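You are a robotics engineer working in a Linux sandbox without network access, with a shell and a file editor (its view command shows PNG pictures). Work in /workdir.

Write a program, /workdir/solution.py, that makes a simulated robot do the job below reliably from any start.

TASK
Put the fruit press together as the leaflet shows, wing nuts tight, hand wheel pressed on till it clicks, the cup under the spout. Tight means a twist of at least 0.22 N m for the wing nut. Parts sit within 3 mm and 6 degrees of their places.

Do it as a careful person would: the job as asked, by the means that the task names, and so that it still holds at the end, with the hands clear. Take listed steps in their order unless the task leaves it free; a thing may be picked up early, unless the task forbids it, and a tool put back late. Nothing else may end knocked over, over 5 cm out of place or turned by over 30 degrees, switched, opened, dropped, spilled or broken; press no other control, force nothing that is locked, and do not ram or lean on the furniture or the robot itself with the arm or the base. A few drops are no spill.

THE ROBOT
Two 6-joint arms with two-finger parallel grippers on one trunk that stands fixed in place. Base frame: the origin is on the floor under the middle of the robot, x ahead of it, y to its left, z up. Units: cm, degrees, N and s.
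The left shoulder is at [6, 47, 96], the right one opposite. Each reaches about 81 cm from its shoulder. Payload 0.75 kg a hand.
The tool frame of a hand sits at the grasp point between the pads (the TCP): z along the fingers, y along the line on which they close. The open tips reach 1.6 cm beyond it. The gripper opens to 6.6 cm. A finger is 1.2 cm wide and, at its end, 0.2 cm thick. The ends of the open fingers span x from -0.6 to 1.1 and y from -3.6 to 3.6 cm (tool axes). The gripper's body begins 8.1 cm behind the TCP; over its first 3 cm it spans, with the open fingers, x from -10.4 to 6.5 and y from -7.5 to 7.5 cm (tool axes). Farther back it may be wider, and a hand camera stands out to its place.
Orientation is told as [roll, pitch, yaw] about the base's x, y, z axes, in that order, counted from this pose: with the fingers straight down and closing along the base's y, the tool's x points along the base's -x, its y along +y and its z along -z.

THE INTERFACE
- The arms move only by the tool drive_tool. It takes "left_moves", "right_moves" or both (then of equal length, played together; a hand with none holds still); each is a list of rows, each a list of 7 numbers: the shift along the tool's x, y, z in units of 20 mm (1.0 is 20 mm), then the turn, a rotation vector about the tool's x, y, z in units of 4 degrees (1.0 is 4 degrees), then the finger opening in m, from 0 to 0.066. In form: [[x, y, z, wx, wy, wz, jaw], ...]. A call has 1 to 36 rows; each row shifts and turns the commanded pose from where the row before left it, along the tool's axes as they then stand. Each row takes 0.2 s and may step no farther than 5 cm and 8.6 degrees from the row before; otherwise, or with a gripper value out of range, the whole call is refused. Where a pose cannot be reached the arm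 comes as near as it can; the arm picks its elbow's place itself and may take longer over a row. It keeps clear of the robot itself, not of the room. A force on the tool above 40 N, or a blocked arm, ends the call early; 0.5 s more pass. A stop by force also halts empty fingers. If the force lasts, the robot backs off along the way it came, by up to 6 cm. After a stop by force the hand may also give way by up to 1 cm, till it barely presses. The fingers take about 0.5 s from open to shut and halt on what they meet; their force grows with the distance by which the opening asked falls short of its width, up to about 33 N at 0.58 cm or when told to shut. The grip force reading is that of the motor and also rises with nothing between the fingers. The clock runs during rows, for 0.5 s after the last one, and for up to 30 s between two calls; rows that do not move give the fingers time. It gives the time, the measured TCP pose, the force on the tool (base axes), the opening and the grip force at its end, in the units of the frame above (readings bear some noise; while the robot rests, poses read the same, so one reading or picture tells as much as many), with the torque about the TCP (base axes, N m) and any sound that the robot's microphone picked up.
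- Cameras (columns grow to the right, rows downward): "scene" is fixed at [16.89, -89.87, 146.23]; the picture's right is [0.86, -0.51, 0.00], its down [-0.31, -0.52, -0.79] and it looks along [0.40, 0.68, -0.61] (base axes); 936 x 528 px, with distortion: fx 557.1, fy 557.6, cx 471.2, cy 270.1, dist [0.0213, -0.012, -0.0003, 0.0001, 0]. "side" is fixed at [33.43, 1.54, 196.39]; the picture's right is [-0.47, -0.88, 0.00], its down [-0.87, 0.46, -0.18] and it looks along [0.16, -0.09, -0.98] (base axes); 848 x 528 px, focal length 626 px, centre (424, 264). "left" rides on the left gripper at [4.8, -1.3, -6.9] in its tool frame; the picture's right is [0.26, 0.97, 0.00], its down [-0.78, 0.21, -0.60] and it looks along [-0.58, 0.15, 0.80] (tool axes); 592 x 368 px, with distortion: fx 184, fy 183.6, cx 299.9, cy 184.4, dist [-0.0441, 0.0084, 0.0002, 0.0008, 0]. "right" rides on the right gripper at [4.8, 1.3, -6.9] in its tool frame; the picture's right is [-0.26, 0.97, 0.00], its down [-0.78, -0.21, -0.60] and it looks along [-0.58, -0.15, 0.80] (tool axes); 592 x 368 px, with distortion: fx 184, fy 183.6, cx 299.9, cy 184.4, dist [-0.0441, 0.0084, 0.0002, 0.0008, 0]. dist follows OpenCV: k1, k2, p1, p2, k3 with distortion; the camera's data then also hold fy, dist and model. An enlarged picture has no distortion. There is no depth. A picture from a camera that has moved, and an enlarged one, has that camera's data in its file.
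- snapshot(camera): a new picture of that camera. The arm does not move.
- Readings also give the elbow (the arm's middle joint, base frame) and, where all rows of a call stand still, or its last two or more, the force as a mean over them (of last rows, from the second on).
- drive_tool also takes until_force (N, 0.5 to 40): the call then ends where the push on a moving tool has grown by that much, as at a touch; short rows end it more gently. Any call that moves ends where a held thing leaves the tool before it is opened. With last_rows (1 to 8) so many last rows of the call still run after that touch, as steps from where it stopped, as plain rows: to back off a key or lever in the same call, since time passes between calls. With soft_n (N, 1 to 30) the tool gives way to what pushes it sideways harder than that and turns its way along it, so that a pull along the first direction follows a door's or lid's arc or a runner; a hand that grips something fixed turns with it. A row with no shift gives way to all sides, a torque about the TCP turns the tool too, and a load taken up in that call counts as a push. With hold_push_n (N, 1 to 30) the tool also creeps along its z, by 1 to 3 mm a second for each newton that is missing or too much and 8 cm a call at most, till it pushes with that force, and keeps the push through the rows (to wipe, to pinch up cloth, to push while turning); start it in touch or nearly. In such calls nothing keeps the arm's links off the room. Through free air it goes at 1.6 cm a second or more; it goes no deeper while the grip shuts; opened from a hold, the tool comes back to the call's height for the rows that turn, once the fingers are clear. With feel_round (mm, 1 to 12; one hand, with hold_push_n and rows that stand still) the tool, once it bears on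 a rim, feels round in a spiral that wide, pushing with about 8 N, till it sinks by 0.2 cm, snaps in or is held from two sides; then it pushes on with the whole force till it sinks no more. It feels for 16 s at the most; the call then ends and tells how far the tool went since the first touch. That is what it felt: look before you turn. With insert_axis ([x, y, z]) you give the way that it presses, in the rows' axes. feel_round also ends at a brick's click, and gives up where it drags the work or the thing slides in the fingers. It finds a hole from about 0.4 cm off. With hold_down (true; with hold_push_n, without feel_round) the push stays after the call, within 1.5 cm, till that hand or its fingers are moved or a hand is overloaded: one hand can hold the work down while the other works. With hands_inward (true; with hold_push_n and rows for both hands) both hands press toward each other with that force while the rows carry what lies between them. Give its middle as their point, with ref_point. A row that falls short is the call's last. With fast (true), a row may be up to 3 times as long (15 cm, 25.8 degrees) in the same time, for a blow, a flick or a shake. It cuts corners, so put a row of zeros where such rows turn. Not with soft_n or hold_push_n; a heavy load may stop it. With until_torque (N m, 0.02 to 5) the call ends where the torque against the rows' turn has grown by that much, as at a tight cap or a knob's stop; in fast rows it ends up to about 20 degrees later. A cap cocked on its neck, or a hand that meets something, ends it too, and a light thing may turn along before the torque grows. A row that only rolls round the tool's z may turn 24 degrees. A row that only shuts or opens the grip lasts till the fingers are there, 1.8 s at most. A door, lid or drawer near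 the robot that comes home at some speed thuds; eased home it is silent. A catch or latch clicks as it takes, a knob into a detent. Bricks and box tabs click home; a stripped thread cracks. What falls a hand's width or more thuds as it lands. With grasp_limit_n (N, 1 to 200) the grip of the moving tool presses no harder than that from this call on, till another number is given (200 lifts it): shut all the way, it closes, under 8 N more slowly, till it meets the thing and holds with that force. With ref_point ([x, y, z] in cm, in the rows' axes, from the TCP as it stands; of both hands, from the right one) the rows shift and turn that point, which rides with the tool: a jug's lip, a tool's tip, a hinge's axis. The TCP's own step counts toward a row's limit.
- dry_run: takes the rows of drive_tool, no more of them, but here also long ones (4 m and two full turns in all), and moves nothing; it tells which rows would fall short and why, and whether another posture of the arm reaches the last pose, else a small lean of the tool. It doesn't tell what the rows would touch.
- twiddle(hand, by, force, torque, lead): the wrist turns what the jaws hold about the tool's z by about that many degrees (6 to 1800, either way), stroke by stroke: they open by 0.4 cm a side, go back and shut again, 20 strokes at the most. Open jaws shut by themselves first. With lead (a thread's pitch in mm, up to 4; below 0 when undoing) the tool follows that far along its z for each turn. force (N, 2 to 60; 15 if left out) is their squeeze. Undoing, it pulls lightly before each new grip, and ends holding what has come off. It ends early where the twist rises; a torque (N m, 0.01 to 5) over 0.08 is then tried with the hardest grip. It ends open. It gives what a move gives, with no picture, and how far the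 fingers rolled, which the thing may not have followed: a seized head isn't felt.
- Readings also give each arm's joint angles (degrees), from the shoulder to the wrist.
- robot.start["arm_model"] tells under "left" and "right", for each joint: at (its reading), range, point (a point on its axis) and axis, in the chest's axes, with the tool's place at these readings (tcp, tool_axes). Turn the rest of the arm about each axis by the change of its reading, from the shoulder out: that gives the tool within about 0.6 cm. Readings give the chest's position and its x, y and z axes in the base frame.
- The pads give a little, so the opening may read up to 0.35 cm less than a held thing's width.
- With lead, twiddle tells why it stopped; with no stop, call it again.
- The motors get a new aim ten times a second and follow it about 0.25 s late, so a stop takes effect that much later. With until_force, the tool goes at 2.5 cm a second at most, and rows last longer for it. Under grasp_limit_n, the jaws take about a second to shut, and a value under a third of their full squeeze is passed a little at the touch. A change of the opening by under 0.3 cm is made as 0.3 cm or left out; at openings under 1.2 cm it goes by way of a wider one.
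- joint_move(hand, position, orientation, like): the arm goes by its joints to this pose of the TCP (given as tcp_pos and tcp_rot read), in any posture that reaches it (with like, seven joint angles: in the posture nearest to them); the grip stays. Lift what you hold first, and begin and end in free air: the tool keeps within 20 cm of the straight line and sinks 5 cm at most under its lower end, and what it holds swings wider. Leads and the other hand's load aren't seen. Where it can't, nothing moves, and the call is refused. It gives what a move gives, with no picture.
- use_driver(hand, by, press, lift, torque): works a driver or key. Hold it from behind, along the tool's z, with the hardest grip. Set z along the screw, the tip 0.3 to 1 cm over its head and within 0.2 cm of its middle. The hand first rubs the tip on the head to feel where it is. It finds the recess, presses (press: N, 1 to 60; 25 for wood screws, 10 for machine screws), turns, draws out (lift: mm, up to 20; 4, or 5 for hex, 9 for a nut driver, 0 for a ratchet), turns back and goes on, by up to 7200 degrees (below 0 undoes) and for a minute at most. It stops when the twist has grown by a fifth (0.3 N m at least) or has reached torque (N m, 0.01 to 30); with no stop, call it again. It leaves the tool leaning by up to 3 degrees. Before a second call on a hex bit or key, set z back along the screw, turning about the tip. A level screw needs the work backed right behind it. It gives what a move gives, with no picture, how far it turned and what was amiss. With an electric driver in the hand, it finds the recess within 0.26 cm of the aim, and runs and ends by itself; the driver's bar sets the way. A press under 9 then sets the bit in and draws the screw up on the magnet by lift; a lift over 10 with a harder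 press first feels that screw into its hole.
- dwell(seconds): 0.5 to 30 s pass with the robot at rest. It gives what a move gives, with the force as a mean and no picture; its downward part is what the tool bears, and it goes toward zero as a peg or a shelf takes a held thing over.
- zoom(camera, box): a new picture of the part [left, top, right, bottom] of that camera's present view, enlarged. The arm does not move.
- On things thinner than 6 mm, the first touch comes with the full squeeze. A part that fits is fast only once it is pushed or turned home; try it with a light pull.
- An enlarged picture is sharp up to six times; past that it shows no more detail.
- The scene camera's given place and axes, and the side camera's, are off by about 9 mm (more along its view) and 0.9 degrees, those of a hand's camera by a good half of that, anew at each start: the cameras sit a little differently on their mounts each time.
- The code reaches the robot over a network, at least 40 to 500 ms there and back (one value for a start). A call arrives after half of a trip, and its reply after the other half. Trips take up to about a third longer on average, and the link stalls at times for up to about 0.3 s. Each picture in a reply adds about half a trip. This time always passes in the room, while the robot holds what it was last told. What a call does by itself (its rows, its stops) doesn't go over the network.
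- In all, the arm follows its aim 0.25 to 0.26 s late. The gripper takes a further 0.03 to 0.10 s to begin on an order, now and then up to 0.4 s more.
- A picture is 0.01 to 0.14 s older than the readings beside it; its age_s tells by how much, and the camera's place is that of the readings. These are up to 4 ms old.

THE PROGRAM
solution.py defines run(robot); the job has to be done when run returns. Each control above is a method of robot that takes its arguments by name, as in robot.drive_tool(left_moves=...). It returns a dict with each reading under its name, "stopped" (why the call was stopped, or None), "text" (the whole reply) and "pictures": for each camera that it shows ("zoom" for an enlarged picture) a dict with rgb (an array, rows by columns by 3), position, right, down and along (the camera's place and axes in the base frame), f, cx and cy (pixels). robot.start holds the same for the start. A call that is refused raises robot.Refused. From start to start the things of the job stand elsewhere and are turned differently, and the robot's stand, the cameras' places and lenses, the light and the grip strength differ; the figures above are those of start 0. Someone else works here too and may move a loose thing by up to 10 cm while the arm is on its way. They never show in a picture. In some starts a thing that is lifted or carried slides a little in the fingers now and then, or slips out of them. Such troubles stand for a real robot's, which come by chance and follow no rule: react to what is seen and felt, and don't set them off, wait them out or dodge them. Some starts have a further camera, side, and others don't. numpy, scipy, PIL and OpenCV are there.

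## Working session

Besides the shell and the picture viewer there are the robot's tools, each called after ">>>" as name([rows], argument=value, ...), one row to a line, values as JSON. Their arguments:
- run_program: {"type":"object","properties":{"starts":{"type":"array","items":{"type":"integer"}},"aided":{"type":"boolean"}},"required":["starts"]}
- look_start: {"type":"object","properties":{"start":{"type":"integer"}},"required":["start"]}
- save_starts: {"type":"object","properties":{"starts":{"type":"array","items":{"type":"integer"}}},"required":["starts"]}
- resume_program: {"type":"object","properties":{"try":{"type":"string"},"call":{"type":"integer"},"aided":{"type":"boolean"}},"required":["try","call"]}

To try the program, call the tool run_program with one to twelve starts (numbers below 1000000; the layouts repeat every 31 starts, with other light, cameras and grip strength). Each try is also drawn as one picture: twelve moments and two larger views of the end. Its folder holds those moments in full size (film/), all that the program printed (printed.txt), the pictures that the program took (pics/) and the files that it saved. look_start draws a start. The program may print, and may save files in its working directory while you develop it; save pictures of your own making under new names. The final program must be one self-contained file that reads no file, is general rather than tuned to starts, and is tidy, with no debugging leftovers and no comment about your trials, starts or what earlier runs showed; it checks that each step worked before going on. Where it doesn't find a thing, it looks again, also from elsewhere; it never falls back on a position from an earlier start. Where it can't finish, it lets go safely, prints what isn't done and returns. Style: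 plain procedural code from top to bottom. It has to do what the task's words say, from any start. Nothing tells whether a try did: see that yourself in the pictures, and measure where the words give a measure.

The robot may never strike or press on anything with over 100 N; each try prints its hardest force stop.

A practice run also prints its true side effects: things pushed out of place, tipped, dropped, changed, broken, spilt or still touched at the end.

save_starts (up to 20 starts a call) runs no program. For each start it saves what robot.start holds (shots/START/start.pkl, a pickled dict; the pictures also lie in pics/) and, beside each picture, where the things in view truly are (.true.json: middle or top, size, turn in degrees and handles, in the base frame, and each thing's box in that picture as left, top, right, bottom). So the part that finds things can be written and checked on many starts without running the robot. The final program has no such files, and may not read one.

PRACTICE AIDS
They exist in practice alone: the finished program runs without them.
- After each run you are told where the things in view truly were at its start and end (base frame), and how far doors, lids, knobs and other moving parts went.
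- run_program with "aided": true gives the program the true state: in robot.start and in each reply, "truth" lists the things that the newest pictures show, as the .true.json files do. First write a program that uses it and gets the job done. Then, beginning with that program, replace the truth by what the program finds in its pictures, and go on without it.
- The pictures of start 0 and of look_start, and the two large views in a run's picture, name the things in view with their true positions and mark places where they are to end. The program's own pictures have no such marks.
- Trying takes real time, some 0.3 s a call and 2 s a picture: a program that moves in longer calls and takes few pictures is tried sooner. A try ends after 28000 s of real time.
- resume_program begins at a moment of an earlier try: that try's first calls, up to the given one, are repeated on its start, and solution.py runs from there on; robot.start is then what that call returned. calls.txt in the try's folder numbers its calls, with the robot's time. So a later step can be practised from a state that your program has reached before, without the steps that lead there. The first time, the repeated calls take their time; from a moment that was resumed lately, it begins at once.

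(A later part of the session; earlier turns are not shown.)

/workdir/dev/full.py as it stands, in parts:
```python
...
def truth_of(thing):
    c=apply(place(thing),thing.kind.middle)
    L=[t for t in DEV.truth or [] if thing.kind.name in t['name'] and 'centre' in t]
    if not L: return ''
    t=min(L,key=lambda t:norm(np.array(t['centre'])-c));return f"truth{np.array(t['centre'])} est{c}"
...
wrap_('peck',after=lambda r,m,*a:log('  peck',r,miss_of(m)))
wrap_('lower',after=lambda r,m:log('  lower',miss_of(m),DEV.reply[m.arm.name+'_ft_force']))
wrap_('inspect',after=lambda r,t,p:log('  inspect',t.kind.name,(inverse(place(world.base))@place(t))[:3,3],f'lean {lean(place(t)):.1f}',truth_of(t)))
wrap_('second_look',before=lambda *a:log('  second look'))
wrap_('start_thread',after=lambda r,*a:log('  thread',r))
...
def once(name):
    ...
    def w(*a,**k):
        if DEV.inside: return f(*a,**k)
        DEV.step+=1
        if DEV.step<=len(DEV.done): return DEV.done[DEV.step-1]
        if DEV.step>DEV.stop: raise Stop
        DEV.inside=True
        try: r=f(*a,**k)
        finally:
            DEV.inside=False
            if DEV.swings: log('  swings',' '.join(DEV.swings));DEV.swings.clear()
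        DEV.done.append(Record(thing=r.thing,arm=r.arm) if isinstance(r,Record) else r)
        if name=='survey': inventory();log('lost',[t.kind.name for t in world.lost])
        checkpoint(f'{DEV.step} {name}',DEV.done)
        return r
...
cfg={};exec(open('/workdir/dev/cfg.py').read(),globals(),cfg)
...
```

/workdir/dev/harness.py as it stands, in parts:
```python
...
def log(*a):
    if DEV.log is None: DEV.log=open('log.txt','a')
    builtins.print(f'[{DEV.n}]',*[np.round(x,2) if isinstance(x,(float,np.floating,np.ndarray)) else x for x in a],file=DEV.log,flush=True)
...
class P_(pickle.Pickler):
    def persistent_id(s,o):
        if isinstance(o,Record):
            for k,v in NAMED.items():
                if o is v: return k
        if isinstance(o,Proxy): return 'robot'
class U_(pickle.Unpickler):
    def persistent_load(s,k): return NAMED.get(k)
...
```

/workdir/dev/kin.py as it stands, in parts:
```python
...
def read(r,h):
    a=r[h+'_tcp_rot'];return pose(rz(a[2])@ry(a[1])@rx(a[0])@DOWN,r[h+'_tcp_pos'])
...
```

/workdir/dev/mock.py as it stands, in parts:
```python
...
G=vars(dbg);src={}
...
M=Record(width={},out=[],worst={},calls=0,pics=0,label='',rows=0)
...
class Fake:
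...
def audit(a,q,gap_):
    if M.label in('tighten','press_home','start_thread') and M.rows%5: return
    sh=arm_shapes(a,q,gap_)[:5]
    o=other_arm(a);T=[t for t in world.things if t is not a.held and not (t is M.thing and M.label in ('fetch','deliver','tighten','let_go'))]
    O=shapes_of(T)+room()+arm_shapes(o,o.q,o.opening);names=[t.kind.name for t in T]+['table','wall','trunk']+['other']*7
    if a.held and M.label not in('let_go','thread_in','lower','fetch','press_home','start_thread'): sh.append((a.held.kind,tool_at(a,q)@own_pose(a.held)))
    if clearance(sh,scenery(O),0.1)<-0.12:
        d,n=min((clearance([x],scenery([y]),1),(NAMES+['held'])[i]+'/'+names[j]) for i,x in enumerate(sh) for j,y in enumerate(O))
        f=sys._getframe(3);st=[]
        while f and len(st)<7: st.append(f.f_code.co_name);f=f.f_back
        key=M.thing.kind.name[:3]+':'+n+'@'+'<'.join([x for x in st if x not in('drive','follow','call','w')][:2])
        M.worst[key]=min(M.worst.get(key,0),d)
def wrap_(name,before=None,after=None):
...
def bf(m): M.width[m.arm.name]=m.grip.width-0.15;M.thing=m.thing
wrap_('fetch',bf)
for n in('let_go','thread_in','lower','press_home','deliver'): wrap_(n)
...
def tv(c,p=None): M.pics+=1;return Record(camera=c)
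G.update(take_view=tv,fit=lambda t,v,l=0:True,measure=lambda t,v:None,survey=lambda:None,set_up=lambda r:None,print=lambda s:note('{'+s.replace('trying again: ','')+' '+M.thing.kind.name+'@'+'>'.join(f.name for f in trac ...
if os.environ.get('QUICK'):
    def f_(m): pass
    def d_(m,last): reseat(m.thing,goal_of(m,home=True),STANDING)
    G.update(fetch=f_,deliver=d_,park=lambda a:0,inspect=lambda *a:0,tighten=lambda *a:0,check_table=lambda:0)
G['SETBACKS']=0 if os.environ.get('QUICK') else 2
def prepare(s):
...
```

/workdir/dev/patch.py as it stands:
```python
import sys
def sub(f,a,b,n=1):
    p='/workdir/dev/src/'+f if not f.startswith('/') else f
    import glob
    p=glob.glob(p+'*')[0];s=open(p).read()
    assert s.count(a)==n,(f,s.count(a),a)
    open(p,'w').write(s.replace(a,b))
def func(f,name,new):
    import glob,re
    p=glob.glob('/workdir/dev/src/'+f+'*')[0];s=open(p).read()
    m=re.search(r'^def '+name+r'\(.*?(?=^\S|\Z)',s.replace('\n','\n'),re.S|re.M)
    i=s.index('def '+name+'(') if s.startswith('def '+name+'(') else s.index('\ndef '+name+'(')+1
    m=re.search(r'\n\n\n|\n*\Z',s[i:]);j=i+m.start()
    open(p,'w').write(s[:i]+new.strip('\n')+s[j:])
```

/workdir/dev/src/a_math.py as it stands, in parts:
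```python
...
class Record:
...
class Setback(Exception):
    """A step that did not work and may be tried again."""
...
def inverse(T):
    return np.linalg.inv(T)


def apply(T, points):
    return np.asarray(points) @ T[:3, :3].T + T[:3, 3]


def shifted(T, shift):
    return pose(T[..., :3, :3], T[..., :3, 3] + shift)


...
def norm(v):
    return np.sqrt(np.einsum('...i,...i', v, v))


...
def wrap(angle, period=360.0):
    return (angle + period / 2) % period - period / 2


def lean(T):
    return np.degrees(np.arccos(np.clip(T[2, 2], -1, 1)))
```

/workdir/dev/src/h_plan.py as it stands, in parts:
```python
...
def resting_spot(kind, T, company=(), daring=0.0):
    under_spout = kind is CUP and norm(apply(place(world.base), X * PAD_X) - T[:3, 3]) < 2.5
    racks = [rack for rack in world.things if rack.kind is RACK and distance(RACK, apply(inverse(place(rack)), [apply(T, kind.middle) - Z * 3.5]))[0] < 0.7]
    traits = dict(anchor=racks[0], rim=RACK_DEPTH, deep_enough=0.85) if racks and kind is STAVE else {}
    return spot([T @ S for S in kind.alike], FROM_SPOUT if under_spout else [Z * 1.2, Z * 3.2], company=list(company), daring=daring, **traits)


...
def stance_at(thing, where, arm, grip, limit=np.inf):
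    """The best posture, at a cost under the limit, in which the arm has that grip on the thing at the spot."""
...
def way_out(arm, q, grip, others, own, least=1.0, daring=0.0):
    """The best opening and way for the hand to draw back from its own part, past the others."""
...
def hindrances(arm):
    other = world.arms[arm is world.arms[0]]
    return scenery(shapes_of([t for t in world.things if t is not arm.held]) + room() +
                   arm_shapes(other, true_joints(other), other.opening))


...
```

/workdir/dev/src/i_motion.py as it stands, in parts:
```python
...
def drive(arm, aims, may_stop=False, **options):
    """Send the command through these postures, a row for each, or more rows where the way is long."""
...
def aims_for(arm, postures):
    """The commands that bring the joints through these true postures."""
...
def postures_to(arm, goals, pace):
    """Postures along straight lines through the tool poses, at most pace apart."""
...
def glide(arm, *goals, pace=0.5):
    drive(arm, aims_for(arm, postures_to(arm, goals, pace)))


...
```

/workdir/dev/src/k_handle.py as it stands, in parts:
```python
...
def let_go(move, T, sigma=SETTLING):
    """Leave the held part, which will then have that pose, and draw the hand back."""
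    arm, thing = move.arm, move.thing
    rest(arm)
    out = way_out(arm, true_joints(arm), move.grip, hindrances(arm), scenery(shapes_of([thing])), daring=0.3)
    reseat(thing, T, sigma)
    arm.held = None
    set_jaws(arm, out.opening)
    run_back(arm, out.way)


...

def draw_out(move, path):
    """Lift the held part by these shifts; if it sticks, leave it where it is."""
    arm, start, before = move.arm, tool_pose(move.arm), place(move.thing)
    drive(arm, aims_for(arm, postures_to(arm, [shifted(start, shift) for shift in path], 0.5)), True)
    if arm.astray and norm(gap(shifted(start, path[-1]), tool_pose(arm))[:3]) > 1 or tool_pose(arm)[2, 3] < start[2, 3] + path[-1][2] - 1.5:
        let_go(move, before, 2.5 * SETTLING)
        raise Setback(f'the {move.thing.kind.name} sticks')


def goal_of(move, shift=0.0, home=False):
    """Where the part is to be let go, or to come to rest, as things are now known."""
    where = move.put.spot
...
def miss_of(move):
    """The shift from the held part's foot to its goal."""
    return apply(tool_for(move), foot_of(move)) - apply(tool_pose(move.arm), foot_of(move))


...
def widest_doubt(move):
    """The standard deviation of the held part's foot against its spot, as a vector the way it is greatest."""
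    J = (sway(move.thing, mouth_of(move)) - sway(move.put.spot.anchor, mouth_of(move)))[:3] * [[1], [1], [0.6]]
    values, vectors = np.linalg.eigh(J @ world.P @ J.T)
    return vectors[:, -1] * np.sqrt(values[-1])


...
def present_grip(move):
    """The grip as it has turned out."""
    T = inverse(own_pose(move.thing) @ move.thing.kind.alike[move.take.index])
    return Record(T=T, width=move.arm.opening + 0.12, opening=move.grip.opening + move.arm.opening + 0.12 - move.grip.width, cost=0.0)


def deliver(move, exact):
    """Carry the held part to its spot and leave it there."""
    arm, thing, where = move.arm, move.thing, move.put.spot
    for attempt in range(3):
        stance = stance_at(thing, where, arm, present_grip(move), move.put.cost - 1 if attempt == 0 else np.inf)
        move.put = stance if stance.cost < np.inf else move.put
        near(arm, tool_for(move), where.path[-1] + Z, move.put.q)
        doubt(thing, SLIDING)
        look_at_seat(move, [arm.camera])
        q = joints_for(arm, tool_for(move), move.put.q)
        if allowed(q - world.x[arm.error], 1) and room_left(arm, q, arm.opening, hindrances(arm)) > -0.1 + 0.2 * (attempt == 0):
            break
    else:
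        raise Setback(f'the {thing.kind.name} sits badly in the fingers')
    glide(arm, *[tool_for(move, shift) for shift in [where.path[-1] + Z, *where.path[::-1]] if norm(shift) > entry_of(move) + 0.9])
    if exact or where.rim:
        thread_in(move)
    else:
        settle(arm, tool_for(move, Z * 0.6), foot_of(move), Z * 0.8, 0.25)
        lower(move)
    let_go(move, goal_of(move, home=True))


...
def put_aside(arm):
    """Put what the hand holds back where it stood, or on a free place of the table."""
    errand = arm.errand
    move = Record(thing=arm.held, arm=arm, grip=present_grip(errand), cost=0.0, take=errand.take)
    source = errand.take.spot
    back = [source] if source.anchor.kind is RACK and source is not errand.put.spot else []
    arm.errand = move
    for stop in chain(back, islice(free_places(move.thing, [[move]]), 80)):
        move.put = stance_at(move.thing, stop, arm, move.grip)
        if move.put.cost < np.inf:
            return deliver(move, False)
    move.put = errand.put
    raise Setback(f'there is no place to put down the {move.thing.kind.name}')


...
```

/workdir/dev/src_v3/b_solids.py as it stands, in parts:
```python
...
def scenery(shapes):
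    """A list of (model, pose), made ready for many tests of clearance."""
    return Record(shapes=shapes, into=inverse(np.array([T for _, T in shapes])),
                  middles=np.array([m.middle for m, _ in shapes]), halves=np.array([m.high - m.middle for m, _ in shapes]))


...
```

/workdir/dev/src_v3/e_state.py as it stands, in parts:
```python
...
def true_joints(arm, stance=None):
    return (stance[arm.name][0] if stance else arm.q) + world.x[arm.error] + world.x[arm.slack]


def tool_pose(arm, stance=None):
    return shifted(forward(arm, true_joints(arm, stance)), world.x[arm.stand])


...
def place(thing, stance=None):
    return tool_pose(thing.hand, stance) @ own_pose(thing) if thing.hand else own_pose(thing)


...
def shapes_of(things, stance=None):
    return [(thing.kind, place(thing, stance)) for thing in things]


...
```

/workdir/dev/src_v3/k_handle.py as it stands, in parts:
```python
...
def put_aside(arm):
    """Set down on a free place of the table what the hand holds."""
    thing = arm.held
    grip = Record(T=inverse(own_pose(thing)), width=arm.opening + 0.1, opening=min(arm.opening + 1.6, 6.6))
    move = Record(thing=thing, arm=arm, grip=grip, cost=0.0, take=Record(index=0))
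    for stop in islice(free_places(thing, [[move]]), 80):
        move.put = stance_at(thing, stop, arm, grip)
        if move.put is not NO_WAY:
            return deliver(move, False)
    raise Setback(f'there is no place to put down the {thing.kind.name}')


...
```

```bash
cd /workdir/dev; cat > p3.py <<'E'
from patch import *
sub('h_',"[apply(T, kind.middle) - Z * 3.5]","[apply(T, kind.middle) - Z * 4.3]")
sub('k_',"""        stance = stance_at(thing, where, arm, present_grip(move), move.put.cost - 1 if attempt == 0 else np.inf)
        move.put = stance if stance.cost < np.inf else move.put
""","""        stance = stance_at(thing, where, arm, present_grip(move))
        move.put = move.put if stance is NO_WAY else stance
""")
sub('k_',"""    out = way_out(arm, true_joints(arm), move.grip, hindrances(arm), scenery(shapes_of([thing])), daring=0.3)
""","""    for daring in (0, 0.5):
        out = way_out(arm, true_joints(arm), move.grip, hindrances(arm), scenery(shapes_of([thing])), daring=daring)
        if out.cost < np.inf:
            break
""")
func('k_','draw_out','''
def draw_out(move, path):
    """Lift the held part by these shifts; if it sticks, leave it where it is."""
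    arm, start, before = move.arm, tool_pose(move.arm), place(move.thing)
    stopped = drive(arm, aims_for(arm, postures_to(arm, [shifted(start, shift) for shift in path], 0.5)), True)['stopped']
    if stopped or tool_pose(arm)[2, 3] - start[2, 3] < min(path[-1][2] - 1.6, 1.0):
        with suppress(Setback):
            glide(arm, start)
        let_go(move, before, 2.5 * SETTLING)
        raise Setback(f'the {move.thing.kind.name} sticks')
''')
sub('k_',"        if move.put.cost < np.inf:\n","        if move.put is not NO_WAY:\n")
sub('/workdir/dev/mock.py',"wrap_('fetch',bf)","wrap_('grasp',bf);wrap_('draw_out');wrap_('carry')")
sub('/workdir/dev/mock.py',"('fetch','deliver','tighten','let_go')","('grasp','carry','draw_out','deliver','tighten','let_go')")
sub('/workdir/dev/mock.py',"'lower','fetch','press_home'","'lower','grasp','draw_out','press_home'")
sub('/workdir/dev/mock.py',"G.update(fetch=f_,deliver=d_,","G.update(carry=d_,")
sub('/workdir/dev/mock.py',"G.update(take_view=tv,","G.update(widest_doubt=lambda m:X*(0.1 if os.environ.get('HELP') else 0.01),take_view=tv,")
sub('/workdir/dev/mock.py',"def d_(m,last): reseat","def d_(m,last): M.thing=m.thing;reseat")
sub('/workdir/dev/full.py',"wrap_('second_look',before=lambda *a:log('  second look'))","""def err_of(thing):
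    B=place(world.base);N=at(*(np.round(B[:2,3]/5)*5),74);c=apply(N@inverse(B)@place(thing),thing.kind.middle)
    L=[t for t in DEV.truth or [] if thing.kind.name in t['name'] and 'centre' in t]
    if not L: return ''
    t=min(L,key=lambda t:norm(np.array(t['centre'])-c));return f"err{c-t['centre']} tilt {t.get('tilt')}/{abs(wrap(lean(place(thing)),180)):.0f}"
wrap_('look_at_seat',after=lambda r,m,c:log('  seat look',r,*[v.camera.name for v in DEV.rec],'doubt',widest_doubt(m),err_of(m.thing)))
import io
DEV.rec=[]
_tv=G['take_view']
def tv_(camera,points=None):
    v=_tv(camera,points);DEV.rec.append(v);return v
G['take_view']=tv_
def slim(v): return Record(camera=v.camera.name,lens=v.lens,stance=v.stance,png=cv2.imencode('.png',v.rgb,[16,1])[1])
def recorded(name):
    f=G[name]
    def w(*a,**k):
        b=io.BytesIO();P_(b).dump(({k:v for k,v in vars(world).items()},[x for x in a if not(isinstance(x,list) and x and hasattr(x[0],'image'))]));n=DEV.n;DEV.rec=[]
        given=[v for x in a if isinstance(x,list) and x and hasattr(x[0],'image') for v in x]
        r=f(*a,**k)
        if DEV.rec and cfg.get('REC',True) and (name=='look' or DEV.step>1):
            os.makedirs('rec',exist_ok=True)
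            st=[fr.name for fr in traceback.extract_stack() if fr.name not in('w','<lambda>')][-5:]
            with open(f'rec/{n}_{name}.pkl','wb') as o: P_(o).dump(dict(state=b.getvalue(),views=[slim(v) for v in DEV.rec],given=[slim(v) for v in given],truth=DEV.truth,stack=st,result=r,after=(world.x,np.diag(world.P).copy())))
        return r
    G[name]=w
recorded('look');recorded('find')
class Slim(P_):
    pass""")
sub('/workdir/dev/full.py',"wrap_('lower',after=lambda r,m:log('  lower',miss_of(m)","wrap_('lower',after=lambda r,m:log('  lower',r,miss_of(m)")
sub('/workdir/dev/full.py',"after=lambda r,t,p:log('  inspect'","after=lambda r,t,*p:log('  inspect'")
sub('/workdir/dev/full.py',"f'lean {lean(place(t)):.1f}',truth_of(t))","f'lean {lean(place(t)):.1f}',err_of(t))")
sub('/workdir/dev/full.py',"DEV.done.append(Record(thing=r.thing,arm=r.arm) if isinstance(r,Record) else r)","DEV.done.append(r)")
sub('/workdir/dev/harness.py',"        if isinstance(o,Proxy): return 'robot'","        if isinstance(o,Proxy): return 'robot'\n        if isinstance(o,Record) and hasattr(o,'take'): return 'move'")
E
python p3.py; (python mock.py 11 2 > /tmp/a.txt 2>&1 &); HELP=1 python mock.py 6; sleep 45; cat /tmp/a.txt
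```

```text
6 [ 60. -10.] str:l12:5> sta:r58w:10 sta:r74w:11 sta:r33:13 sta:l0:6> sta:l0:6> sta:l12:8> sw88 sw114 | 678 calls 4348 rows 303 pics 142 s 
11 [45.  0.] nut:r71w:14> sw130 /workdir/dev/src/i_motion.py:8: UserWarning: Gimbal lock detected. Setting third angle to zero since it is not possible to uniquely determine all angles.
  reply = getattr(world.robot, control)(**arguments)
nut:l71w:15> sw130 | 538 calls 3665 rows 214 pics 118 s /workdir/dev/src/i_motion.py:8: UserWarning: Gimbal lock detected. Setting third angle to zero since it is not possible to uniquely determine all angles.
  reply = getattr(world.robot, control)(**arguments)
```

```bash
sleep 30; ps aux | grep mock | head -3; tail -1 /tmp/a.txt | cut -c1-400
```

```text
agent     8982  0.0  0.0   4320  2652 ?        S    16:02   0:00 grep mock
2 [55. -5.] sw128 sw120 
```

```bash
cd /workdir/dev; sleep 20; tail -1 /tmp/a.txt | cut -c1-400; pkill -f mock.py; cat > t_a.py <<'E'
import faulthandler,os,sys;faulthandler.dump_traceback_later(100,exit=True)
os.environ['QUICK']='1';sys.argv=['mock','2'];exec(open('mock.py').read())
E
python t_a.py 2>&1 | tail -22 | cut -c1-200
```

```text
2 [55. -5.] sw128 sw120 | 510 calls 3263 rows 223 pics 121 s 
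2 [55. -5.] {giving up: a wing nut could not be tightened; not done: the left wing nut, the right wing nut, the hand wheel, the cup yoke@fasten} | 0 calls 0 rows 0 pics 96 s 
```

```bash
cd /workdir/dev; sed -i "s/G\['SETBACKS'\]=0 if os.environ.get('QUICK') else 2/G['SETBACKS']=1 if os.environ.get('QUICK') else 2/" mock.py; QUICK=1 python -m cProfile -o /tmp/p.prof mock.py 2 | cut -c1-300; python - <<'E'
import pstats
s=pstats.Stats('/tmp/p.prof');s.sort_stats('cumulative')
import io;b=io.StringIO();s.stream=b;s.print_stats(22);print('\n'.join(l.replace('/workdir/dev/src/','')[:130] for l in b.getvalue().split('\n')[6:32]))
E
```

```text
2 [55. -5.] | 0 calls 0 rows 0 pics 109 s 

   ncalls  tottime  percall  cumtime  percall filename:lineno(function)
    396/1    0.006    0.000  110.488  110.488 {built-in method builtins.exec}
        1    0.000    0.000  110.488  110.488 mock.py:1(<module>)
        1    0.000    0.000  109.366  109.366 m_job.py:121(run)
      141    0.010    0.000  106.653    0.756 h_plan.py:188(best_move)
      141    0.129    0.001  106.643    0.756 h_plan.py:168(choices)
        1    0.000    0.000   98.778   98.778 m_job.py:109(fill_pockets)
     3846    0.286    0.000   90.244    0.023 h_plan.py:135(stance_at)
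    37086    0.421    0.000   89.828    0.002 h_plan.py:120(try_stance)
    67311    0.497    0.000   86.673    0.001 h_plan.py:93(room_left)
   109364   23.705    0.000   77.717    0.001 b_solids.py:93(clearance)
       19    0.002    0.000   67.836    3.570 m_job.py:73(install)
       19    0.000    0.000   66.324    3.491 mock.py:47(w)
       19    0.010    0.001   66.324    3.491 m_job.py:47(choose_move)
       19    0.001    0.000   51.430    2.707 h_plan.py:230(next_move)
445254/287298    0.201    0.000   41.285    0.000 {built-in method builtins.min}
43928/39438    0.021    0.000   41.185    0.001 {built-in method builtins.sum}
        1    0.000    0.000   41.167   41.167 h_plan.py:400(pocket_order)
       24    0.000    0.000   41.167    1.715 h_plan.py:408(total)
      120    0.000    0.000   41.167    0.343 h_plan.py:409(<genexpr>)
       12    0.000    0.000   41.167    3.431 h_plan.py:404(effort)
   262069   27.898    0.000   36.231    0.000 b_solids.py:72(distance)
     2916    0.275    0.000   32.630    0.011 h_plan.py:149(way_out)
```

>>> run_program(starts=[63,64,65,68,71,72,74,79,82,84,88], aided=true)

```text
start 63: the program ran to its end; ended at 2180 s after 1195 calls; force stops 0; side effects: fp nut1 is still touched; picture: runs/049_start63/film.png
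truly, at the start (base frame, cm): oak stave middle [43.1, 43.2, 79.3], turned -76.0 degrees; oak stave middle [44.3, 38.1, 79.3], turned -76.0 degrees; oak stave middle [45.6, 33.1, 79.3], turned -76.0 degrees; oak stave middle [46.9, 28.0, 79.3], turned -76.0 degrees; oak stave middle [48.2, 23.0, 79.3], turned -76.0 degrees; oak stave middle [41.4, -9.6, 79.3], turned -79.0 degrees; oak stave middle [42.4, -14.7, 79.3], turned -79.0 degrees; oak stave middle [43.4, -19.8, 79.3], turned -79.0 degrees; oak stave middle [44.5, -24.9, 79.3], turned -79.0 degrees; oak stave middle [45.5, -30.0, 79.3], turned -79.0 degrees; post sleeve middle [48.2, 56.9, 77.0], turned -134.0 degrees; post sleeve middle [32.5, -12.1, 77.0], turned 155.0 degrees; strainer disc middle [31.1, 49.4, 75.5], turned 48.0 degrees; basket hoop middle [59.4, -25.7, 74.7], turned -177.0 degrees; press yoke middle [72.6, 33.0, 79.3], turned 177.0 degrees; enamel juice cup middle [29.5, 18.2, 75.9], turned 142.0 degrees
truly, at the end (base frame, cm): oak stave middle [55.3, 6.7, 84.1], turned 110.0 degrees; oak stave middle [46.7, 9.6, 84.1], turned -144.0 degrees; oak stave middle [50.0, 10.6, 84.1], turned 0.0 degrees; oak stave middle [46.7, 0.4, 84.1], turned -36.0 degrees; oak stave middle [44.7, 3.3, 84.1], turned 108.0 degrees; oak stave middle [44.7, 6.7, 84.1], turned -109.0 degrees; oak stave middle [50.0, -0.6, 84.1], turned 180.0 degrees; post sleeve middle [50.0, -4.8, 88.8], turned 142.0 degrees; post sleeve middle [50.0, 14.8, 88.8], turned -175.0 degrees; strainer disc middle [50.1, 4.8, 81.1], turned 29.0 degrees; basket hoop middle [50.0, 5.0, 88.2], turned -116.0 degrees; press yoke middle [50.0, 5.0, 94.9], turned 90.0 degrees; enamel juice cup middle [29.5, 18.2, 75.9], turned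 142.0 degrees; wing nut middle [50.0, 14.8, 94.3], turned 76.0 degrees; wing nut middle [32.1, -47.3, 116.6], turned 176.0 degrees; hand wheel middle [55.9, -44.0, 75.3], turned 176.0 degrees
trying again: the arm met something on its way
trying again: the arm met something on its way
trying again: the arm met something on its way
trying again: the robot refused a move
trying again: the nut slipped out of the fingers
trying again: no arm can bring the nut to its place
trying again: no nut was found
trying again: no nut was found
trying again: no nut was found
trying again: no nut was found
giving up: the nut could not be put in its place; not done: the right wing nut, the hand wheel, the cup

start 64: the program ran to its end; ended at 1246 s after 732 calls; force stops 0; side effects: none; picture: runs/049_start64/film.png
truly, at the start (base frame, cm): oak stave middle [50.1, 33.7, 79.3], turned -83.0 degrees; oak stave middle [50.7, 28.5, 79.3], turned -83.0 degrees; oak stave middle [51.3, 23.3, 79.3], turned -83.0 degrees; oak stave middle [52.0, 18.2, 79.3], turned -83.0 degrees; oak stave middle [52.6, 13.0, 79.3], turned -83.0 degrees; oak stave middle [48.9, -25.5, 79.3], turned -89.0 degrees; oak stave middle [49.0, -30.7, 79.3], turned -89.0 degrees; oak stave middle [49.1, -35.9, 79.3], turned -89.0 degrees; oak stave middle [49.3, -41.1, 79.3], turned -89.0 degrees; oak stave middle [49.4, -46.3, 79.3], turned -89.0 degrees; post sleeve middle [38.7, 45.4, 77.0], turned 68.0 degrees; post sleeve middle [40.4, 5.4, 77.0], turned 144.0 degrees; strainer disc middle [38.4, 31.7, 75.5], turned -18.0 degrees; basket hoop middle [64.3, -43.5, 74.7], turned -99.0 degrees; press yoke middle [64.7, 24.3, 79.3], turned 83.0 degrees; enamel juice cup middle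 [47.0, 4.3, 75.9], turned 164.0 degrees
truly, at the end (base frame, cm): oak stave middle [55.0, 0.6, 84.1], turned 0.0 degrees; oak stave middle [49.7, 29.0, 79.3], turned -85.0 degrees; oak stave middle [50.5, 22.8, 79.3], turned -83.0 degrees; oak stave middle [51.7, -0.5, 84.1], turned -144.0 degrees; oak stave middle [51.7, 12.4, 79.3], turned -83.0 degrees; oak stave middle [58.3, -0.5, 84.1], turned -37.0 degrees; oak stave middle [55.0, -10.6, 84.1], turned -3.0 degrees; oak stave middle [58.3, -9.5, 84.1], turned -144.0 degrees; oak stave middle [60.5, -6.8, 84.1], turned 72.0 degrees; oak stave middle [60.4, -3.3, 84.1], turned -73.0 degrees; post sleeve middle [38.7, 45.4, 77.0], turned 68.0 degrees; post sleeve middle [40.4, 5.4, 77.0], turned 144.0 degrees; strainer disc middle [55.0, -5.2, 81.1], turned -14.0 degrees; basket hoop middle [64.3, -43.5, 74.7], turned -99.0 degrees; press yoke middle [64.7, 24.3, 79.3], turned 83.0 degrees; enamel juice cup middle [47.0, 4.3, 75.9], turned 164.0 degrees
trying again: the robot refused a move
trying again: the robot refused a move
trying again: the robot refused a move
trying again: the robot refused a move
trying again: the robot refused a move
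trying again: the robot refused a move
trying again: the robot refused a move
giving up: the stave could not be put in its place; not done: the staves, the hoop, the left sleeve, the right sleeve, the yoke, the left wing nut, the right wing nut, the hand wheel, the cup

start 65: the program ran to its end; ended at 2024 s after 970 calls; force stops 0; side effects: fp nut1 is still touched; picture: runs/049_start65/film.png
truly, at the start (base frame, cm): oak stave middle [41.4, 33.9, 79.3], turned -92.0 degrees; oak stave middle [41.2, 28.7, 79.3], turned -92.0 degrees; oak stave middle [41.0, 23.5, 79.3], turned -92.0 degrees; oak stave middle [40.9, 18.3, 79.3], turned -92.0 degrees; oak stave middle [40.7, 13.1, 79.3], turned -92.0 degrees; oak stave middle [46.0, -24.6, 79.3], turned -90.0 degrees; oak stave middle [46.0, -29.8, 79.3], turned -90.0 degrees; oak stave middle [46.0, -35.0, 79.3], turned -90.0 degrees; oak stave middle [46.0, -40.2, 79.3], turned -90.0 degrees; oak stave middle [46.0, -45.4, 79.3], turned -90.0 degrees; post sleeve middle [66.9, 7.2, 77.0], turned 16.0 degrees; post sleeve middle [58.2, -36.1, 77.0], turned -13.0 degrees; strainer disc middle [36.8, 45.5, 75.5], turned 5.0 degrees; basket hoop middle [60.3, -23.6, 74.7], turned 107.0 degrees; press yoke middle [57.3, 35.2, 79.3], turned -96.0 degrees; enamel juice cup middle [40.5, 4.9, 75.9], turned -95.0 degrees
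truly, at the end (base frame, cm): oak stave middle [44.7, -6.7, 84.1], turned -72.0 degrees; oak stave middle [44.7, -3.3, 84.1], turned 72.0 degrees; oak stave middle [46.7, -9.6, 84.1], turned 144.0 degrees; oak stave middle [46.7, -0.4, 84.1], turned -144.0 degrees; oak stave middle [50.0, 0.6, 84.1], turned -178.0 degrees; oak stave middle [50.0, -10.6, 84.1], turned 179.0 degrees; oak stave middle [53.3, -0.5, 84.1], turned -36.0 degrees; oak stave middle [53.3, -9.5, 84.1], turned -144.0 degrees; post sleeve middle [50.0, -14.8, 88.8], turned 3.0 degrees; post sleeve middle [50.0, 4.9, 88.8], turned 105.0 degrees; strainer disc middle [50.0, -5.1, 81.1], turned -5.0 degrees; basket hoop middle [49.9, -5.1, 88.2], turned 79.0 degrees; press yoke middle [50.0, -5.0, 94.9], turned -90.0 degrees; enamel juice cup middle [40.5, 4.9, 75.9], turned -95.0 degrees; wing nut middle [54.6, 7.3, 75.1], turned -87.0 degrees; wing nut middle [53.8, 5.0, 108.8], turned 68.0 degrees
trying again: the nut slipped out of the fingers
trying again: the robot refused a move
trying again: the nut slipped out of the fingers
trying again: the robot refused a move
trying again: the robot refused a move
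trying again: the robot refused a move
trying again: the robot refused a move
giving up: the nut could not be put in its place; not done: the left wing nut, the right wing nut, the hand wheel, the cup

start 68: the program ran to its end; ended at 1486 s after 914 calls; force stops 1, the hardest at 48 N; side effects: none; picture: runs/049_start68/film.png
truly, at the start (base frame, cm): oak stave middle [53.5, 33.1, 79.3], turned -89.0 degrees; oak stave middle [53.6, 27.9, 79.3], turned -89.0 degrees; oak stave middle [53.6, 22.7, 79.3], turned -89.0 degrees; oak stave middle [53.7, 17.5, 79.3], turned -89.0 degrees; oak stave middle [53.7, 12.3, 79.3], turned -89.0 degrees; oak stave middle [57.8, -28.2, 79.3], turned -89.0 degrees; oak stave middle [57.9, -33.4, 79.3], turned -89.0 degrees; oak stave middle [58.0, -38.6, 79.3], turned -89.0 degrees; oak stave middle [58.1, -43.8, 79.3], turned -89.0 degrees; oak stave middle [58.2, -49.0, 79.3], turned -89.0 degrees; post sleeve middle [48.6, -4.4, 77.0], turned -123.0 degrees; post sleeve middle [54.9, -22.1, 77.0], turned -131.0 degrees; strainer disc middle [41.2, 33.0, 75.5], turned -10.0 degrees; basket hoop middle [77.0, -44.4, 74.7], turned 71.0 degrees; press yoke middle [69.9, 17.0, 79.3], turned 71.0 degrees; enamel juice cup middle [47.1, 3.9, 75.9], turned -102.0 degrees
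truly, at the end (base frame, cm): oak stave middle [53.8, 32.9, 79.3], turned -91.0 degrees; oak stave middle [56.7, -14.5, 84.1], turned 143.0 degrees; oak stave middle [56.7, -5.5, 84.1], turned -144.0 degrees; oak stave middle [60.0, -15.6, 84.1], turned 179.0 degrees; oak stave middle [53.4, 12.3, 79.3], turned -91.0 degrees; oak stave middle [63.3, -5.5, 84.1], turned -36.0 degrees; oak stave middle [65.3, -8.3, 84.1], turned -72.0 degrees; oak stave middle [65.3, -11.7, 84.1], turned -108.0 degrees; oak stave middle [63.3, -14.5, 84.1], turned -144.0 degrees; oak stave middle [60.0, -4.4, 84.1], turned 0.0 degrees; post sleeve middle [48.6, -4.4, 77.0], turned -123.0 degrees; post sleeve middle [54.9, -22.1, 77.0], turned -131.0 degrees; strainer disc middle [60.2, -10.1, 81.1], turned -79.0 degrees; basket hoop middle [77.0, -44.4, 74.7], turned 71.0 degrees; press yoke middle [69.9, 17.0, 79.3], turned 71.0 degrees; enamel juice cup middle [47.1, 3.9, 75.9], turned -102.0 degrees
trying again: the robot refused a move
trying again: the robot refused a move
trying again: the arm met something on its way
trying again: the robot refused a move
trying again: the robot refused a move
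trying again: the robot refused a move
trying again: the robot refused a move
trying again: the robot refused a move
trying again: the robot refused a move
trying again: the robot refused a move
giving up: the stave could not be put in its place; not done: the staves, the hoop, the left sleeve, the right sleeve, the yoke, the left wing nut, the right wing nut, the hand wheel, the cup

start 71: the program ran to its end; ended at 127 s after 73 calls; force stops 0; side effects: fp strainer is still touched; picture: runs/049_start71/film.png
truly, at the start (base frame, cm): oak stave middle [43.6, 32.1, 79.3], turned -87.0 degrees; oak stave middle [43.9, 26.9, 79.3], turned -87.0 degrees; oak stave middle [44.2, 21.7, 79.3], turned -87.0 degrees; oak stave middle [44.5, 16.6, 79.3], turned -87.0 degrees; oak stave middle [44.8, 11.4, 79.3], turned -87.0 degrees; oak stave middle [45.8, -20.0, 79.3], turned -90.0 degrees; oak stave middle [45.8, -25.2, 79.3], turned -90.0 degrees; oak stave middle [45.8, -30.4, 79.3], turned -90.0 degrees; oak stave middle [45.8, -35.6, 79.3], turned -90.0 degrees; oak stave middle [45.8, -40.8, 79.3], turned -90.0 degrees; post sleeve middle [36.2, 27.3, 77.0], turned -120.0 degrees; post sleeve middle [47.7, -51.1, 77.0], turned -117.0 degrees; strainer disc middle [40.3, 50.6, 75.5], turned -71.0 degrees; basket hoop middle [65.5, -21.5, 74.7], turned -91.0 degrees; press yoke middle [64.3, 13.3, 79.3], turned -83.0 degrees; enamel juice cup middle [46.2, -9.3, 75.9], turned -10.0 degrees
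truly, at the end (base frame, cm): oak stave middle [43.6, 32.1, 79.3], turned -87.0 degrees; oak stave middle [43.9, 26.9, 79.3], turned -87.0 degrees; oak stave middle [44.2, 21.7, 79.3], turned -87.0 degrees; oak stave middle [44.5, 16.6, 79.3], turned -87.0 degrees; oak stave middle [44.8, 11.4, 79.3], turned -87.0 degrees; oak stave middle [45.8, -20.0, 79.3], turned -90.0 degrees; oak stave middle [45.8, -25.2, 79.3], turned -90.0 degrees; oak stave middle [45.8, -30.4, 79.3], turned -90.0 degrees; oak stave middle [45.8, -35.6, 79.3], turned -90.0 degrees; oak stave middle [45.8, -40.8, 79.3], turned -90.0 degrees; post sleeve middle [36.2, 27.3, 77.0], turned -120.0 degrees; post sleeve middle [47.7, -51.1, 77.0], turned -117.0 degrees; strainer disc middle [32.1, 47.0, 115.7], turned -85.0 degrees; basket hoop middle [65.5, -21.5, 74.7], turned -91.0 degrees; press yoke middle [64.3, 13.3, 79.3], turned -83.0 degrees; enamel juice cup middle [46.2, -9.3, 75.9], turned -10.0 degrees
trying again: the robot refused a move
trying again: the robot refused a move
trying again: the robot refused a move
trying again: the robot refused a move
trying again: the robot refused a move
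trying again: the robot refused a move
trying again: the robot refused a move
giving up: the strainer could not be put in its place; not done: the strainer, the staves, the hoop, the left sleeve, the right sleeve, the yoke, the left wing nut, the right wing nut, the hand wheel, the cup

start 72: the program ran to its end; ended at 1002 s after 531 calls; force stops 0; side effects: none; picture: runs/049_start72/film.png
truly, at the start (base frame, cm): oak stave middle [53.3, 47.2, 79.3], turned -98.0 degrees; oak stave middle [52.5, 42.0, 79.3], turned -98.0 degrees; oak stave middle [51.8, 36.9, 79.3], turned -98.0 degrees; oak stave middle [51.1, 31.7, 79.3], turned -98.0 degrees; oak stave middle [50.4, 26.6, 79.3], turned -98.0 degrees; oak stave middle [51.6, -15.0, 79.3], turned -92.0 degrees; oak stave middle [51.5, -20.2, 79.3], turned -92.0 degrees; oak stave middle [51.3, -25.4, 79.3], turned -92.0 degrees; oak stave middle [51.1, -30.6, 79.3], turned -92.0 degrees; oak stave middle [51.0, -35.8, 79.3], turned -92.0 degrees; post sleeve middle [69.6, 23.3, 77.0], turned -103.0 degrees; post sleeve middle [67.4, 5.6, 77.0], turned -92.0 degrees; strainer disc middle [38.5, 37.5, 75.5], turned 163.0 degrees; basket hoop middle [73.6, -29.5, 74.7], turned 92.0 degrees; press yoke middle [68.2, 42.2, 79.3], turned 93.0 degrees; enamel juice cup middle [34.1, 5.5, 75.9], turned -50.0 degrees
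truly, at the end (base frame, cm): oak stave middle [53.4, 46.8, 79.3], turned -98.0 degrees; oak stave middle [52.7, 41.7, 79.3], turned -98.0 degrees; oak stave middle [52.0, 36.5, 79.3], turned -98.0 degrees; oak stave middle [51.3, 31.4, 79.3], turned -98.0 degrees; oak stave middle [50.6, 25.9, 79.3], turned -99.0 degrees; oak stave middle [51.6, -15.0, 79.3], turned -92.0 degrees; oak stave middle [51.4, -20.2, 79.3], turned -92.0 degrees; oak stave middle [51.2, -25.4, 79.3], turned -92.0 degrees; oak stave middle [58.3, 9.5, 84.1], turned -34.0 degrees; oak stave middle [50.8, -35.8, 79.3], turned -92.0 degrees; post sleeve middle [69.6, 23.3, 77.0], turned -103.0 degrees; post sleeve middle [42.2, 27.9, 77.0], turned -65.0 degrees; strainer disc middle [55.1, 5.0, 81.1], turned 170.0 degrees; basket hoop middle [73.6, -29.5, 74.7], turned 92.0 degrees; press yoke middle [68.2, 42.2, 79.3], turned 93.0 degrees; enamel juice cup middle [34.1, 5.5, 75.9], turned -50.0 degrees
trying again: the robot refused a move
trying again: the robot refused a move
trying again: the robot refused a move
trying again: the robot refused a move
trying again: the robot refused a move
trying again: the robot refused a move
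trying again: the robot refused a move
giving up: the stave could not be put in its place; not done: the staves, the hoop, the left sleeve, the right sleeve, the yoke, the left wing nut, the right wing nut, the hand wheel, the cup

start 74: the program ran to its end; ended at 1941 s after 1121 calls; force stops 6, the hardest at 40 N; side effects: fp nut1 is still touched; picture: runs/049_start74/film.png
truly, at the start (base frame, cm): oak stave middle [39.9, 22.2, 79.3], turned -80.0 degrees; oak stave middle [40.8, 17.1, 79.3], turned -80.0 degrees; oak stave middle [41.7, 12.0, 79.3], turned -80.0 degrees; oak stave middle [42.6, 6.8, 79.3], turned -80.0 degrees; oak stave middle [43.5, 1.7, 79.3], turned -80.0 degrees; oak stave middle [55.0, -29.2, 79.3], turned -104.0 degrees; oak stave middle [53.8, -34.2, 79.3], turned -104.0 degrees; oak stave middle [52.5, -39.3, 79.3], turned -104.0 degrees; oak stave middle [51.2, -44.3, 79.3], turned -104.0 degrees; oak stave middle [49.9, -49.3, 79.3], turned -104.0 degrees; post sleeve middle [67.3, -9.7, 77.0], turned 135.0 degrees; post sleeve middle [47.2, -19.0, 77.0], turned 97.0 degrees; strainer disc middle [43.4, 45.6, 75.5], turned 18.0 degrees; basket hoop middle [73.6, -47.1, 74.7], turned -129.0 degrees; press yoke middle [62.9, 16.7, 79.3], turned 81.0 degrees; enamel juice cup middle [39.3, -25.6, 75.9], turned 74.0 degrees
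truly, at the end (base frame, cm): oak stave middle [49.7, -8.2, 84.1], turned 72.0 degrees; oak stave middle [49.6, -11.7, 84.1], turned -73.0 degrees; oak stave middle [51.7, -14.6, 84.1], turned 143.0 degrees; oak stave middle [60.3, -8.3, 84.1], turned -72.0 degrees; oak stave middle [58.3, -5.5, 84.1], turned -36.0 degrees; oak stave middle [58.3, -14.5, 84.1], turned -144.0 degrees; oak stave middle [51.7, -5.5, 84.1], turned -144.0 degrees; oak stave middle [55.0, -15.6, 84.1], turned 179.0 degrees; post sleeve middle [54.9, -0.2, 88.8], turned 163.0 degrees; post sleeve middle [55.0, -19.8, 88.8], turned 105.0 degrees; strainer disc middle [55.0, -10.1, 81.1], turned -67.0 degrees; basket hoop middle [55.0, -10.0, 88.2], turned -119.0 degrees; press yoke middle [55.0, -10.1, 94.9], turned 90.0 degrees; enamel juice cup middle [39.3, -25.6, 75.9], turned 74.0 degrees; wing nut middle [62.7, 43.4, 74.7], turned 74.0 degrees; wing nut middle [55.0, -0.2, 94.6], turned 170.0 degrees
trying again: the robot refused a move
trying again: the fingers missed the nut
trying again: the fingers missed the nut
trying again: the arm met something on its way
trying again: the arm met something on its way
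trying again: the arm met something on its way
trying again: the arm met something on its way
trying again: the arm met something on its way
trying again: the arm met something on its way
giving up: a wing nut could not be tightened; not done: the left wing nut, the right wing nut, the hand wheel, the cup

start 79: the program ran to its end; ended at 1577 s after 952 calls; force stops 1, the hardest at 41 N; side effects: none; picture: runs/049_start79/film.png
truly, at the start (base frame, cm): oak stave middle [58.5, 48.7, 79.3], turned -80.0 degrees; oak stave middle [59.3, 43.6, 79.3], turned -80.0 degrees; oak stave middle [60.2, 38.5, 79.3], turned -80.0 degrees; oak stave middle [61.0, 33.3, 79.3], turned -80.0 degrees; oak stave middle [61.9, 28.2, 79.3], turned -80.0 degrees; oak stave middle [55.9, -18.6, 79.3], turned -89.0 degrees; oak stave middle [56.0, -23.8, 79.3], turned -89.0 degrees; oak stave middle [56.1, -29.0, 79.3], turned -89.0 degrees; oak stave middle [56.2, -34.2, 79.3], turned -89.0 degrees; oak stave middle [56.3, -39.4, 79.3], turned -89.0 degrees; post sleeve middle [52.6, 15.1, 77.0], turned -49.0 degrees; post sleeve middle [50.9, -2.2, 77.0], turned -150.0 degrees; strainer disc middle [47.2, 44.5, 75.5], turned 168.0 degrees; basket hoop middle [69.5, -36.8, 74.7], turned 175.0 degrees; press yoke middle [72.8, 30.4, 79.3], turned -92.0 degrees; enamel juice cup middle [43.9, 19.5, 75.9], turned -113.0 degrees
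truly, at the end (base frame, cm): oak stave middle [65.3, 7.3, 85.0], turned -72.0 degrees; oak stave middle [65.3, 3.3, 84.1], turned -108.0 degrees; oak stave middle [60.0, 38.1, 79.3], turned -82.0 degrees; oak stave middle [60.7, 33.0, 79.3], turned -83.0 degrees; oak stave middle [61.6, 27.8, 79.3], turned -81.0 degrees; oak stave middle [55.9, -18.6, 79.3], turned -89.0 degrees; oak stave middle [56.0, -23.8, 79.3], turned -89.0 degrees; oak stave middle [56.1, -29.0, 79.3], turned -89.0 degrees; oak stave middle [56.2, -34.2, 79.3], turned -89.0 degrees; oak stave middle [56.3, -39.4, 79.3], turned -89.0 degrees; post sleeve middle [52.6, 15.1, 77.0], turned -49.0 degrees; post sleeve middle [50.9, -2.2, 77.0], turned -150.0 degrees; strainer disc middle [60.1, 4.8, 81.1], turned 143.0 degrees; basket hoop middle [69.5, -36.8, 74.7], turned 175.0 degrees; press yoke middle [72.8, 30.4, 79.3], turned -92.0 degrees; enamel juice cup middle [43.9, 19.5, 75.9], turned -113.0 degrees
trying again: the arm met something on its way
trying again: the sleeve is not where it was
trying again: the robot refused a move
trying again: the robot refused a move
trying again: the robot refused a move
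trying again: the robot refused a move
trying again: the robot refused a move
trying again: the robot refused a move
trying again: the robot refused a move
trying again: the robot refused a move
trying again: the stave did not go in
trying again: the robot refused a move
trying again: the robot refused a move
trying again: the stave is not where it was put
trying again: the robot refused a move
trying again: the robot refused a move
trying again: the robot refused a move
giving up: the stave could not be put in its place; not done: the staves, the hoop, the left sleeve, the right sleeve, the yoke, the left wing nut, the right wing nut, the hand wheel, the cup

start 82: the program ran to its end; ended at 1743 s after 806 calls; force stops 0; side effects: none; picture: runs/049_start82/film.png
truly, at the start (base frame, cm): oak stave middle [47.7, 34.1, 79.3], turned -92.0 degrees; oak stave middle [47.5, 28.9, 79.3], turned -92.0 degrees; oak stave middle [47.3, 23.7, 79.3], turned -92.0 degrees; oak stave middle [47.2, 18.5, 79.3], turned -92.0 degrees; oak stave middle [47.0, 13.3, 79.3], turned -92.0 degrees; oak stave middle [45.5, -28.4, 79.3], turned -93.0 degrees; oak stave middle [45.2, -33.6, 79.3], turned -93.0 degrees; oak stave middle [44.9, -38.8, 79.3], turned -93.0 degrees; oak stave middle [44.7, -44.0, 79.3], turned -93.0 degrees; oak stave middle [44.4, -49.1, 79.3], turned -93.0 degrees; post sleeve middle [44.6, -1.5, 77.0], turned -97.0 degrees; post sleeve middle [54.5, -23.0, 77.0], turned 30.0 degrees; strainer disc middle [33.4, 29.4, 75.5], turned 124.0 degrees; basket hoop middle [71.2, -37.7, 74.7], turned 133.0 degrees; press yoke middle [59.7, 9.4, 79.3], turned 94.0 degrees; enamel juice cup middle [32.2, -0.7, 75.9], turned -2.0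 degrees
truly, at the end (base frame, cm): oak stave middle [46.7, -14.5, 84.1], turned -34.0 degrees; oak stave middle [47.1, 28.7, 79.3], turned -91.0 degrees; oak stave middle [46.9, 23.7, 79.3], turned -91.0 degrees; oak stave middle [50.0, -15.8, 84.1], turned -180.0 degrees; oak stave middle [46.7, -5.4, 84.1], turned -144.0 degrees; oak stave middle [53.3, -5.5, 84.1], turned -36.0 degrees; oak stave middle [50.0, -4.4, 84.1], turned 179.0 degrees; oak stave middle [53.3, -14.6, 84.1], turned -144.0 degrees; oak stave middle [55.3, -11.8, 84.1], turned -109.0 degrees; oak stave middle [55.4, -8.2, 84.1], turned -72.0 degrees; post sleeve middle [44.6, -1.5, 77.0], turned -97.0 degrees; post sleeve middle [54.5, -23.0, 77.0], turned 30.0 degrees; strainer disc middle [50.1, -10.2, 81.1], turned 133.0 degrees; basket hoop middle [71.2, -37.7, 74.7], turned 133.0 degrees; press yoke middle [59.7, 9.4, 79.3], turned 94.0 degrees; enamel juice cup middle [32.2, -0.7, 75.9], turned -2.0 degrees
trying again: the sleeve is not where it was
trying again: the sleeve is not where it was
trying again: the sleeve is not where it was
trying again: the robot refused a move
trying again: the robot refused a move
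trying again: the robot refused a move
trying again: the robot refused a move
trying again: the robot refused a move
trying again: the robot refused a move
trying again: the robot refused a move
giving up: the stave could not be put in its place; not done: the staves, the hoop, the left sleeve, the right sleeve, the yoke, the left wing nut, the right wing nut, the hand wheel, the cup

start 84: the program ran to its end; ended at 969 s after 479 calls; force stops 0; side effects: none; picture: runs/049_start84/film.png
truly, at the start (base frame, cm): oak stave middle [45.2, 40.3, 79.3], turned -87.0 degrees; oak stave middle [45.5, 35.1, 79.3], turned -87.0 degrees; oak stave middle [45.8, 29.9, 79.3], turned -87.0 degrees; oak stave middle [46.0, 24.8, 79.3], turned -87.0 degrees; oak stave middle [46.3, 19.6, 79.3], turned -87.0 degrees; oak stave middle [46.0, -19.6, 79.3], turned -90.0 degrees; oak stave middle [46.0, -24.8, 79.3], turned -90.0 degrees; oak stave middle [46.0, -30.0, 79.3], turned -90.0 degrees; oak stave middle [46.0, -35.2, 79.3], turned -90.0 degrees; oak stave middle [46.0, -40.4, 79.3], turned -90.0 degrees; post sleeve middle [53.5, 21.0, 77.0], turned 60.0 degrees; post sleeve middle [62.7, -10.6, 77.0], turned 109.0 degrees; strainer disc middle [30.2, 50.6, 75.5], turned 35.0 degrees; basket hoop middle [59.5, -25.9, 74.7], turned 9.0 degrees; press yoke middle [58.0, 41.9, 79.3], turned 101.0 degrees; enamel juice cup middle [35.5, 12.4, 75.9], turned -19.0 degrees
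truly, at the end (base frame, cm): oak stave middle [45.2, 40.3, 79.3], turned -87.0 degrees; oak stave middle [45.5, 35.1, 79.3], turned -87.0 degrees; oak stave middle [45.8, 29.9, 79.3], turned -87.0 degrees; oak stave middle [46.0, 24.8, 79.3], turned -87.0 degrees; oak stave middle [46.3, 19.6, 79.3], turned -87.0 degrees; oak stave middle [45.6, -19.7, 79.3], turned -93.0 degrees; oak stave middle [45.3, -24.9, 79.3], turned -93.0 degrees; oak stave middle [45.0, -30.2, 79.3], turned -95.0 degrees; oak stave middle [67.3, -43.0, 74.5], turned -83.0 degrees; oak stave middle [44.2, -40.7, 79.3], turned -93.0 degrees; post sleeve middle [53.5, 21.0, 77.0], turned 60.0 degrees; post sleeve middle [62.7, -10.6, 77.0], turned 109.0 degrees; strainer disc middle [50.0, -0.2, 81.1], turned -149.0 degrees; basket hoop middle [59.5, -25.9, 74.7], turned 9.0 degrees; press yoke middle [58.0, 41.9, 79.3], turned 101.0 degrees; enamel juice cup middle [35.5, 12.4, 75.9], turned -19.0 degrees
trying again: the robot refused a move
trying again: the robot refused a move
trying again: the robot refused a move
trying again: the robot refused a move
trying again: the stave did not go in
trying again: the robot refused a move
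trying again: the robot refused a move
giving up: the stave could not be put in its place; not done: the staves, the hoop, the left sleeve, the right sleeve, the yoke, the left wing nut, the right wing nut, the hand wheel, the cup

start 88: the program ran to its end; ended at 863 s after 567 calls; force stops 0; side effects: none; picture: runs/049_start88/film.png
truly, at the start (base frame, cm): oak stave middle [53.3, 36.8, 79.3], turned -91.0 degrees; oak stave middle [53.2, 31.6, 79.3], turned -91.0 degrees; oak stave middle [53.1, 26.4, 79.3], turned -91.0 degrees; oak stave middle [53.0, 21.2, 79.3], turned -91.0 degrees; oak stave middle [52.8, 16.0, 79.3], turned -91.0 degrees; oak stave middle [55.6, -24.0, 79.3], turned -97.0 degrees; oak stave middle [54.9, -29.2, 79.3], turned -97.0 degrees; oak stave middle [54.3, -34.3, 79.3], turned -97.0 degrees; oak stave middle [53.6, -39.5, 79.3], turned -97.0 degrees; oak stave middle [53.0, -44.6, 79.3], turned -97.0 degrees; post sleeve middle [45.1, 21.9, 77.0], turned -61.0 degrees; post sleeve middle [71.6, -42.9, 77.0], turned -66.0 degrees; strainer disc middle [41.3, 13.6, 75.5], turned 1.0 degrees; basket hoop middle [69.0, -30.4, 74.7], turned -88.0 degrees; press yoke middle [68.5, 12.4, 79.3], turned 74.0 degrees; enamel juice cup middle [38.9, -0.9, 75.9], turned -56.0 degrees
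truly, at the end (base frame, cm): oak stave middle [53.3, 36.8, 79.3], turned -91.0 degrees; oak stave middle [53.2, 31.6, 79.3], turned -91.0 degrees; oak stave middle [53.1, 26.4, 79.3], turned -91.0 degrees; oak stave middle [53.0, 21.2, 79.3], turned -91.0 degrees; oak stave middle [52.8, 16.0, 79.3], turned -91.0 degrees; oak stave middle [55.3, -23.9, 79.3], turned -96.0 degrees; oak stave middle [54.8, -29.1, 79.3], turned -96.0 degrees; oak stave middle [54.3, -34.2, 79.3], turned -96.0 degrees; oak stave middle [65.4, -3.3, 84.1], turned -72.0 degrees; oak stave middle [53.1, -44.6, 79.3], turned -96.0 degrees; post sleeve middle [45.1, 21.9, 77.0], turned -61.0 degrees; post sleeve middle [71.6, -42.9, 77.0], turned -66.0 degrees; strainer disc middle [60.1, -5.1, 81.1], turned -42.0 degrees; basket hoop middle [69.0, -30.4, 74.7], turned -88.0 degrees; press yoke middle [68.5, 12.4, 79.3], turned 74.0 degrees; enamel juice cup middle [38.9, -0.9, 75.9], turned -56.0 degrees
trying again: the robot refused a move
trying again: the robot refused a move
trying again: the robot refused a move
trying again: the robot refused a move
trying again: the robot refused a move
trying again: the robot refused a move
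trying again: the robot refused a move
trying again: the robot refused a move
trying again: the robot refused a move
trying again: the robot refused a move
trying again: the robot refused a move
trying again: the robot refused a move
giving up: the stave could not be put in its place; not done: the staves, the hoop, the left sleeve, the right sleeve, the yoke, the left wing nut, the right wing nut, the hand wheel, the cup
```

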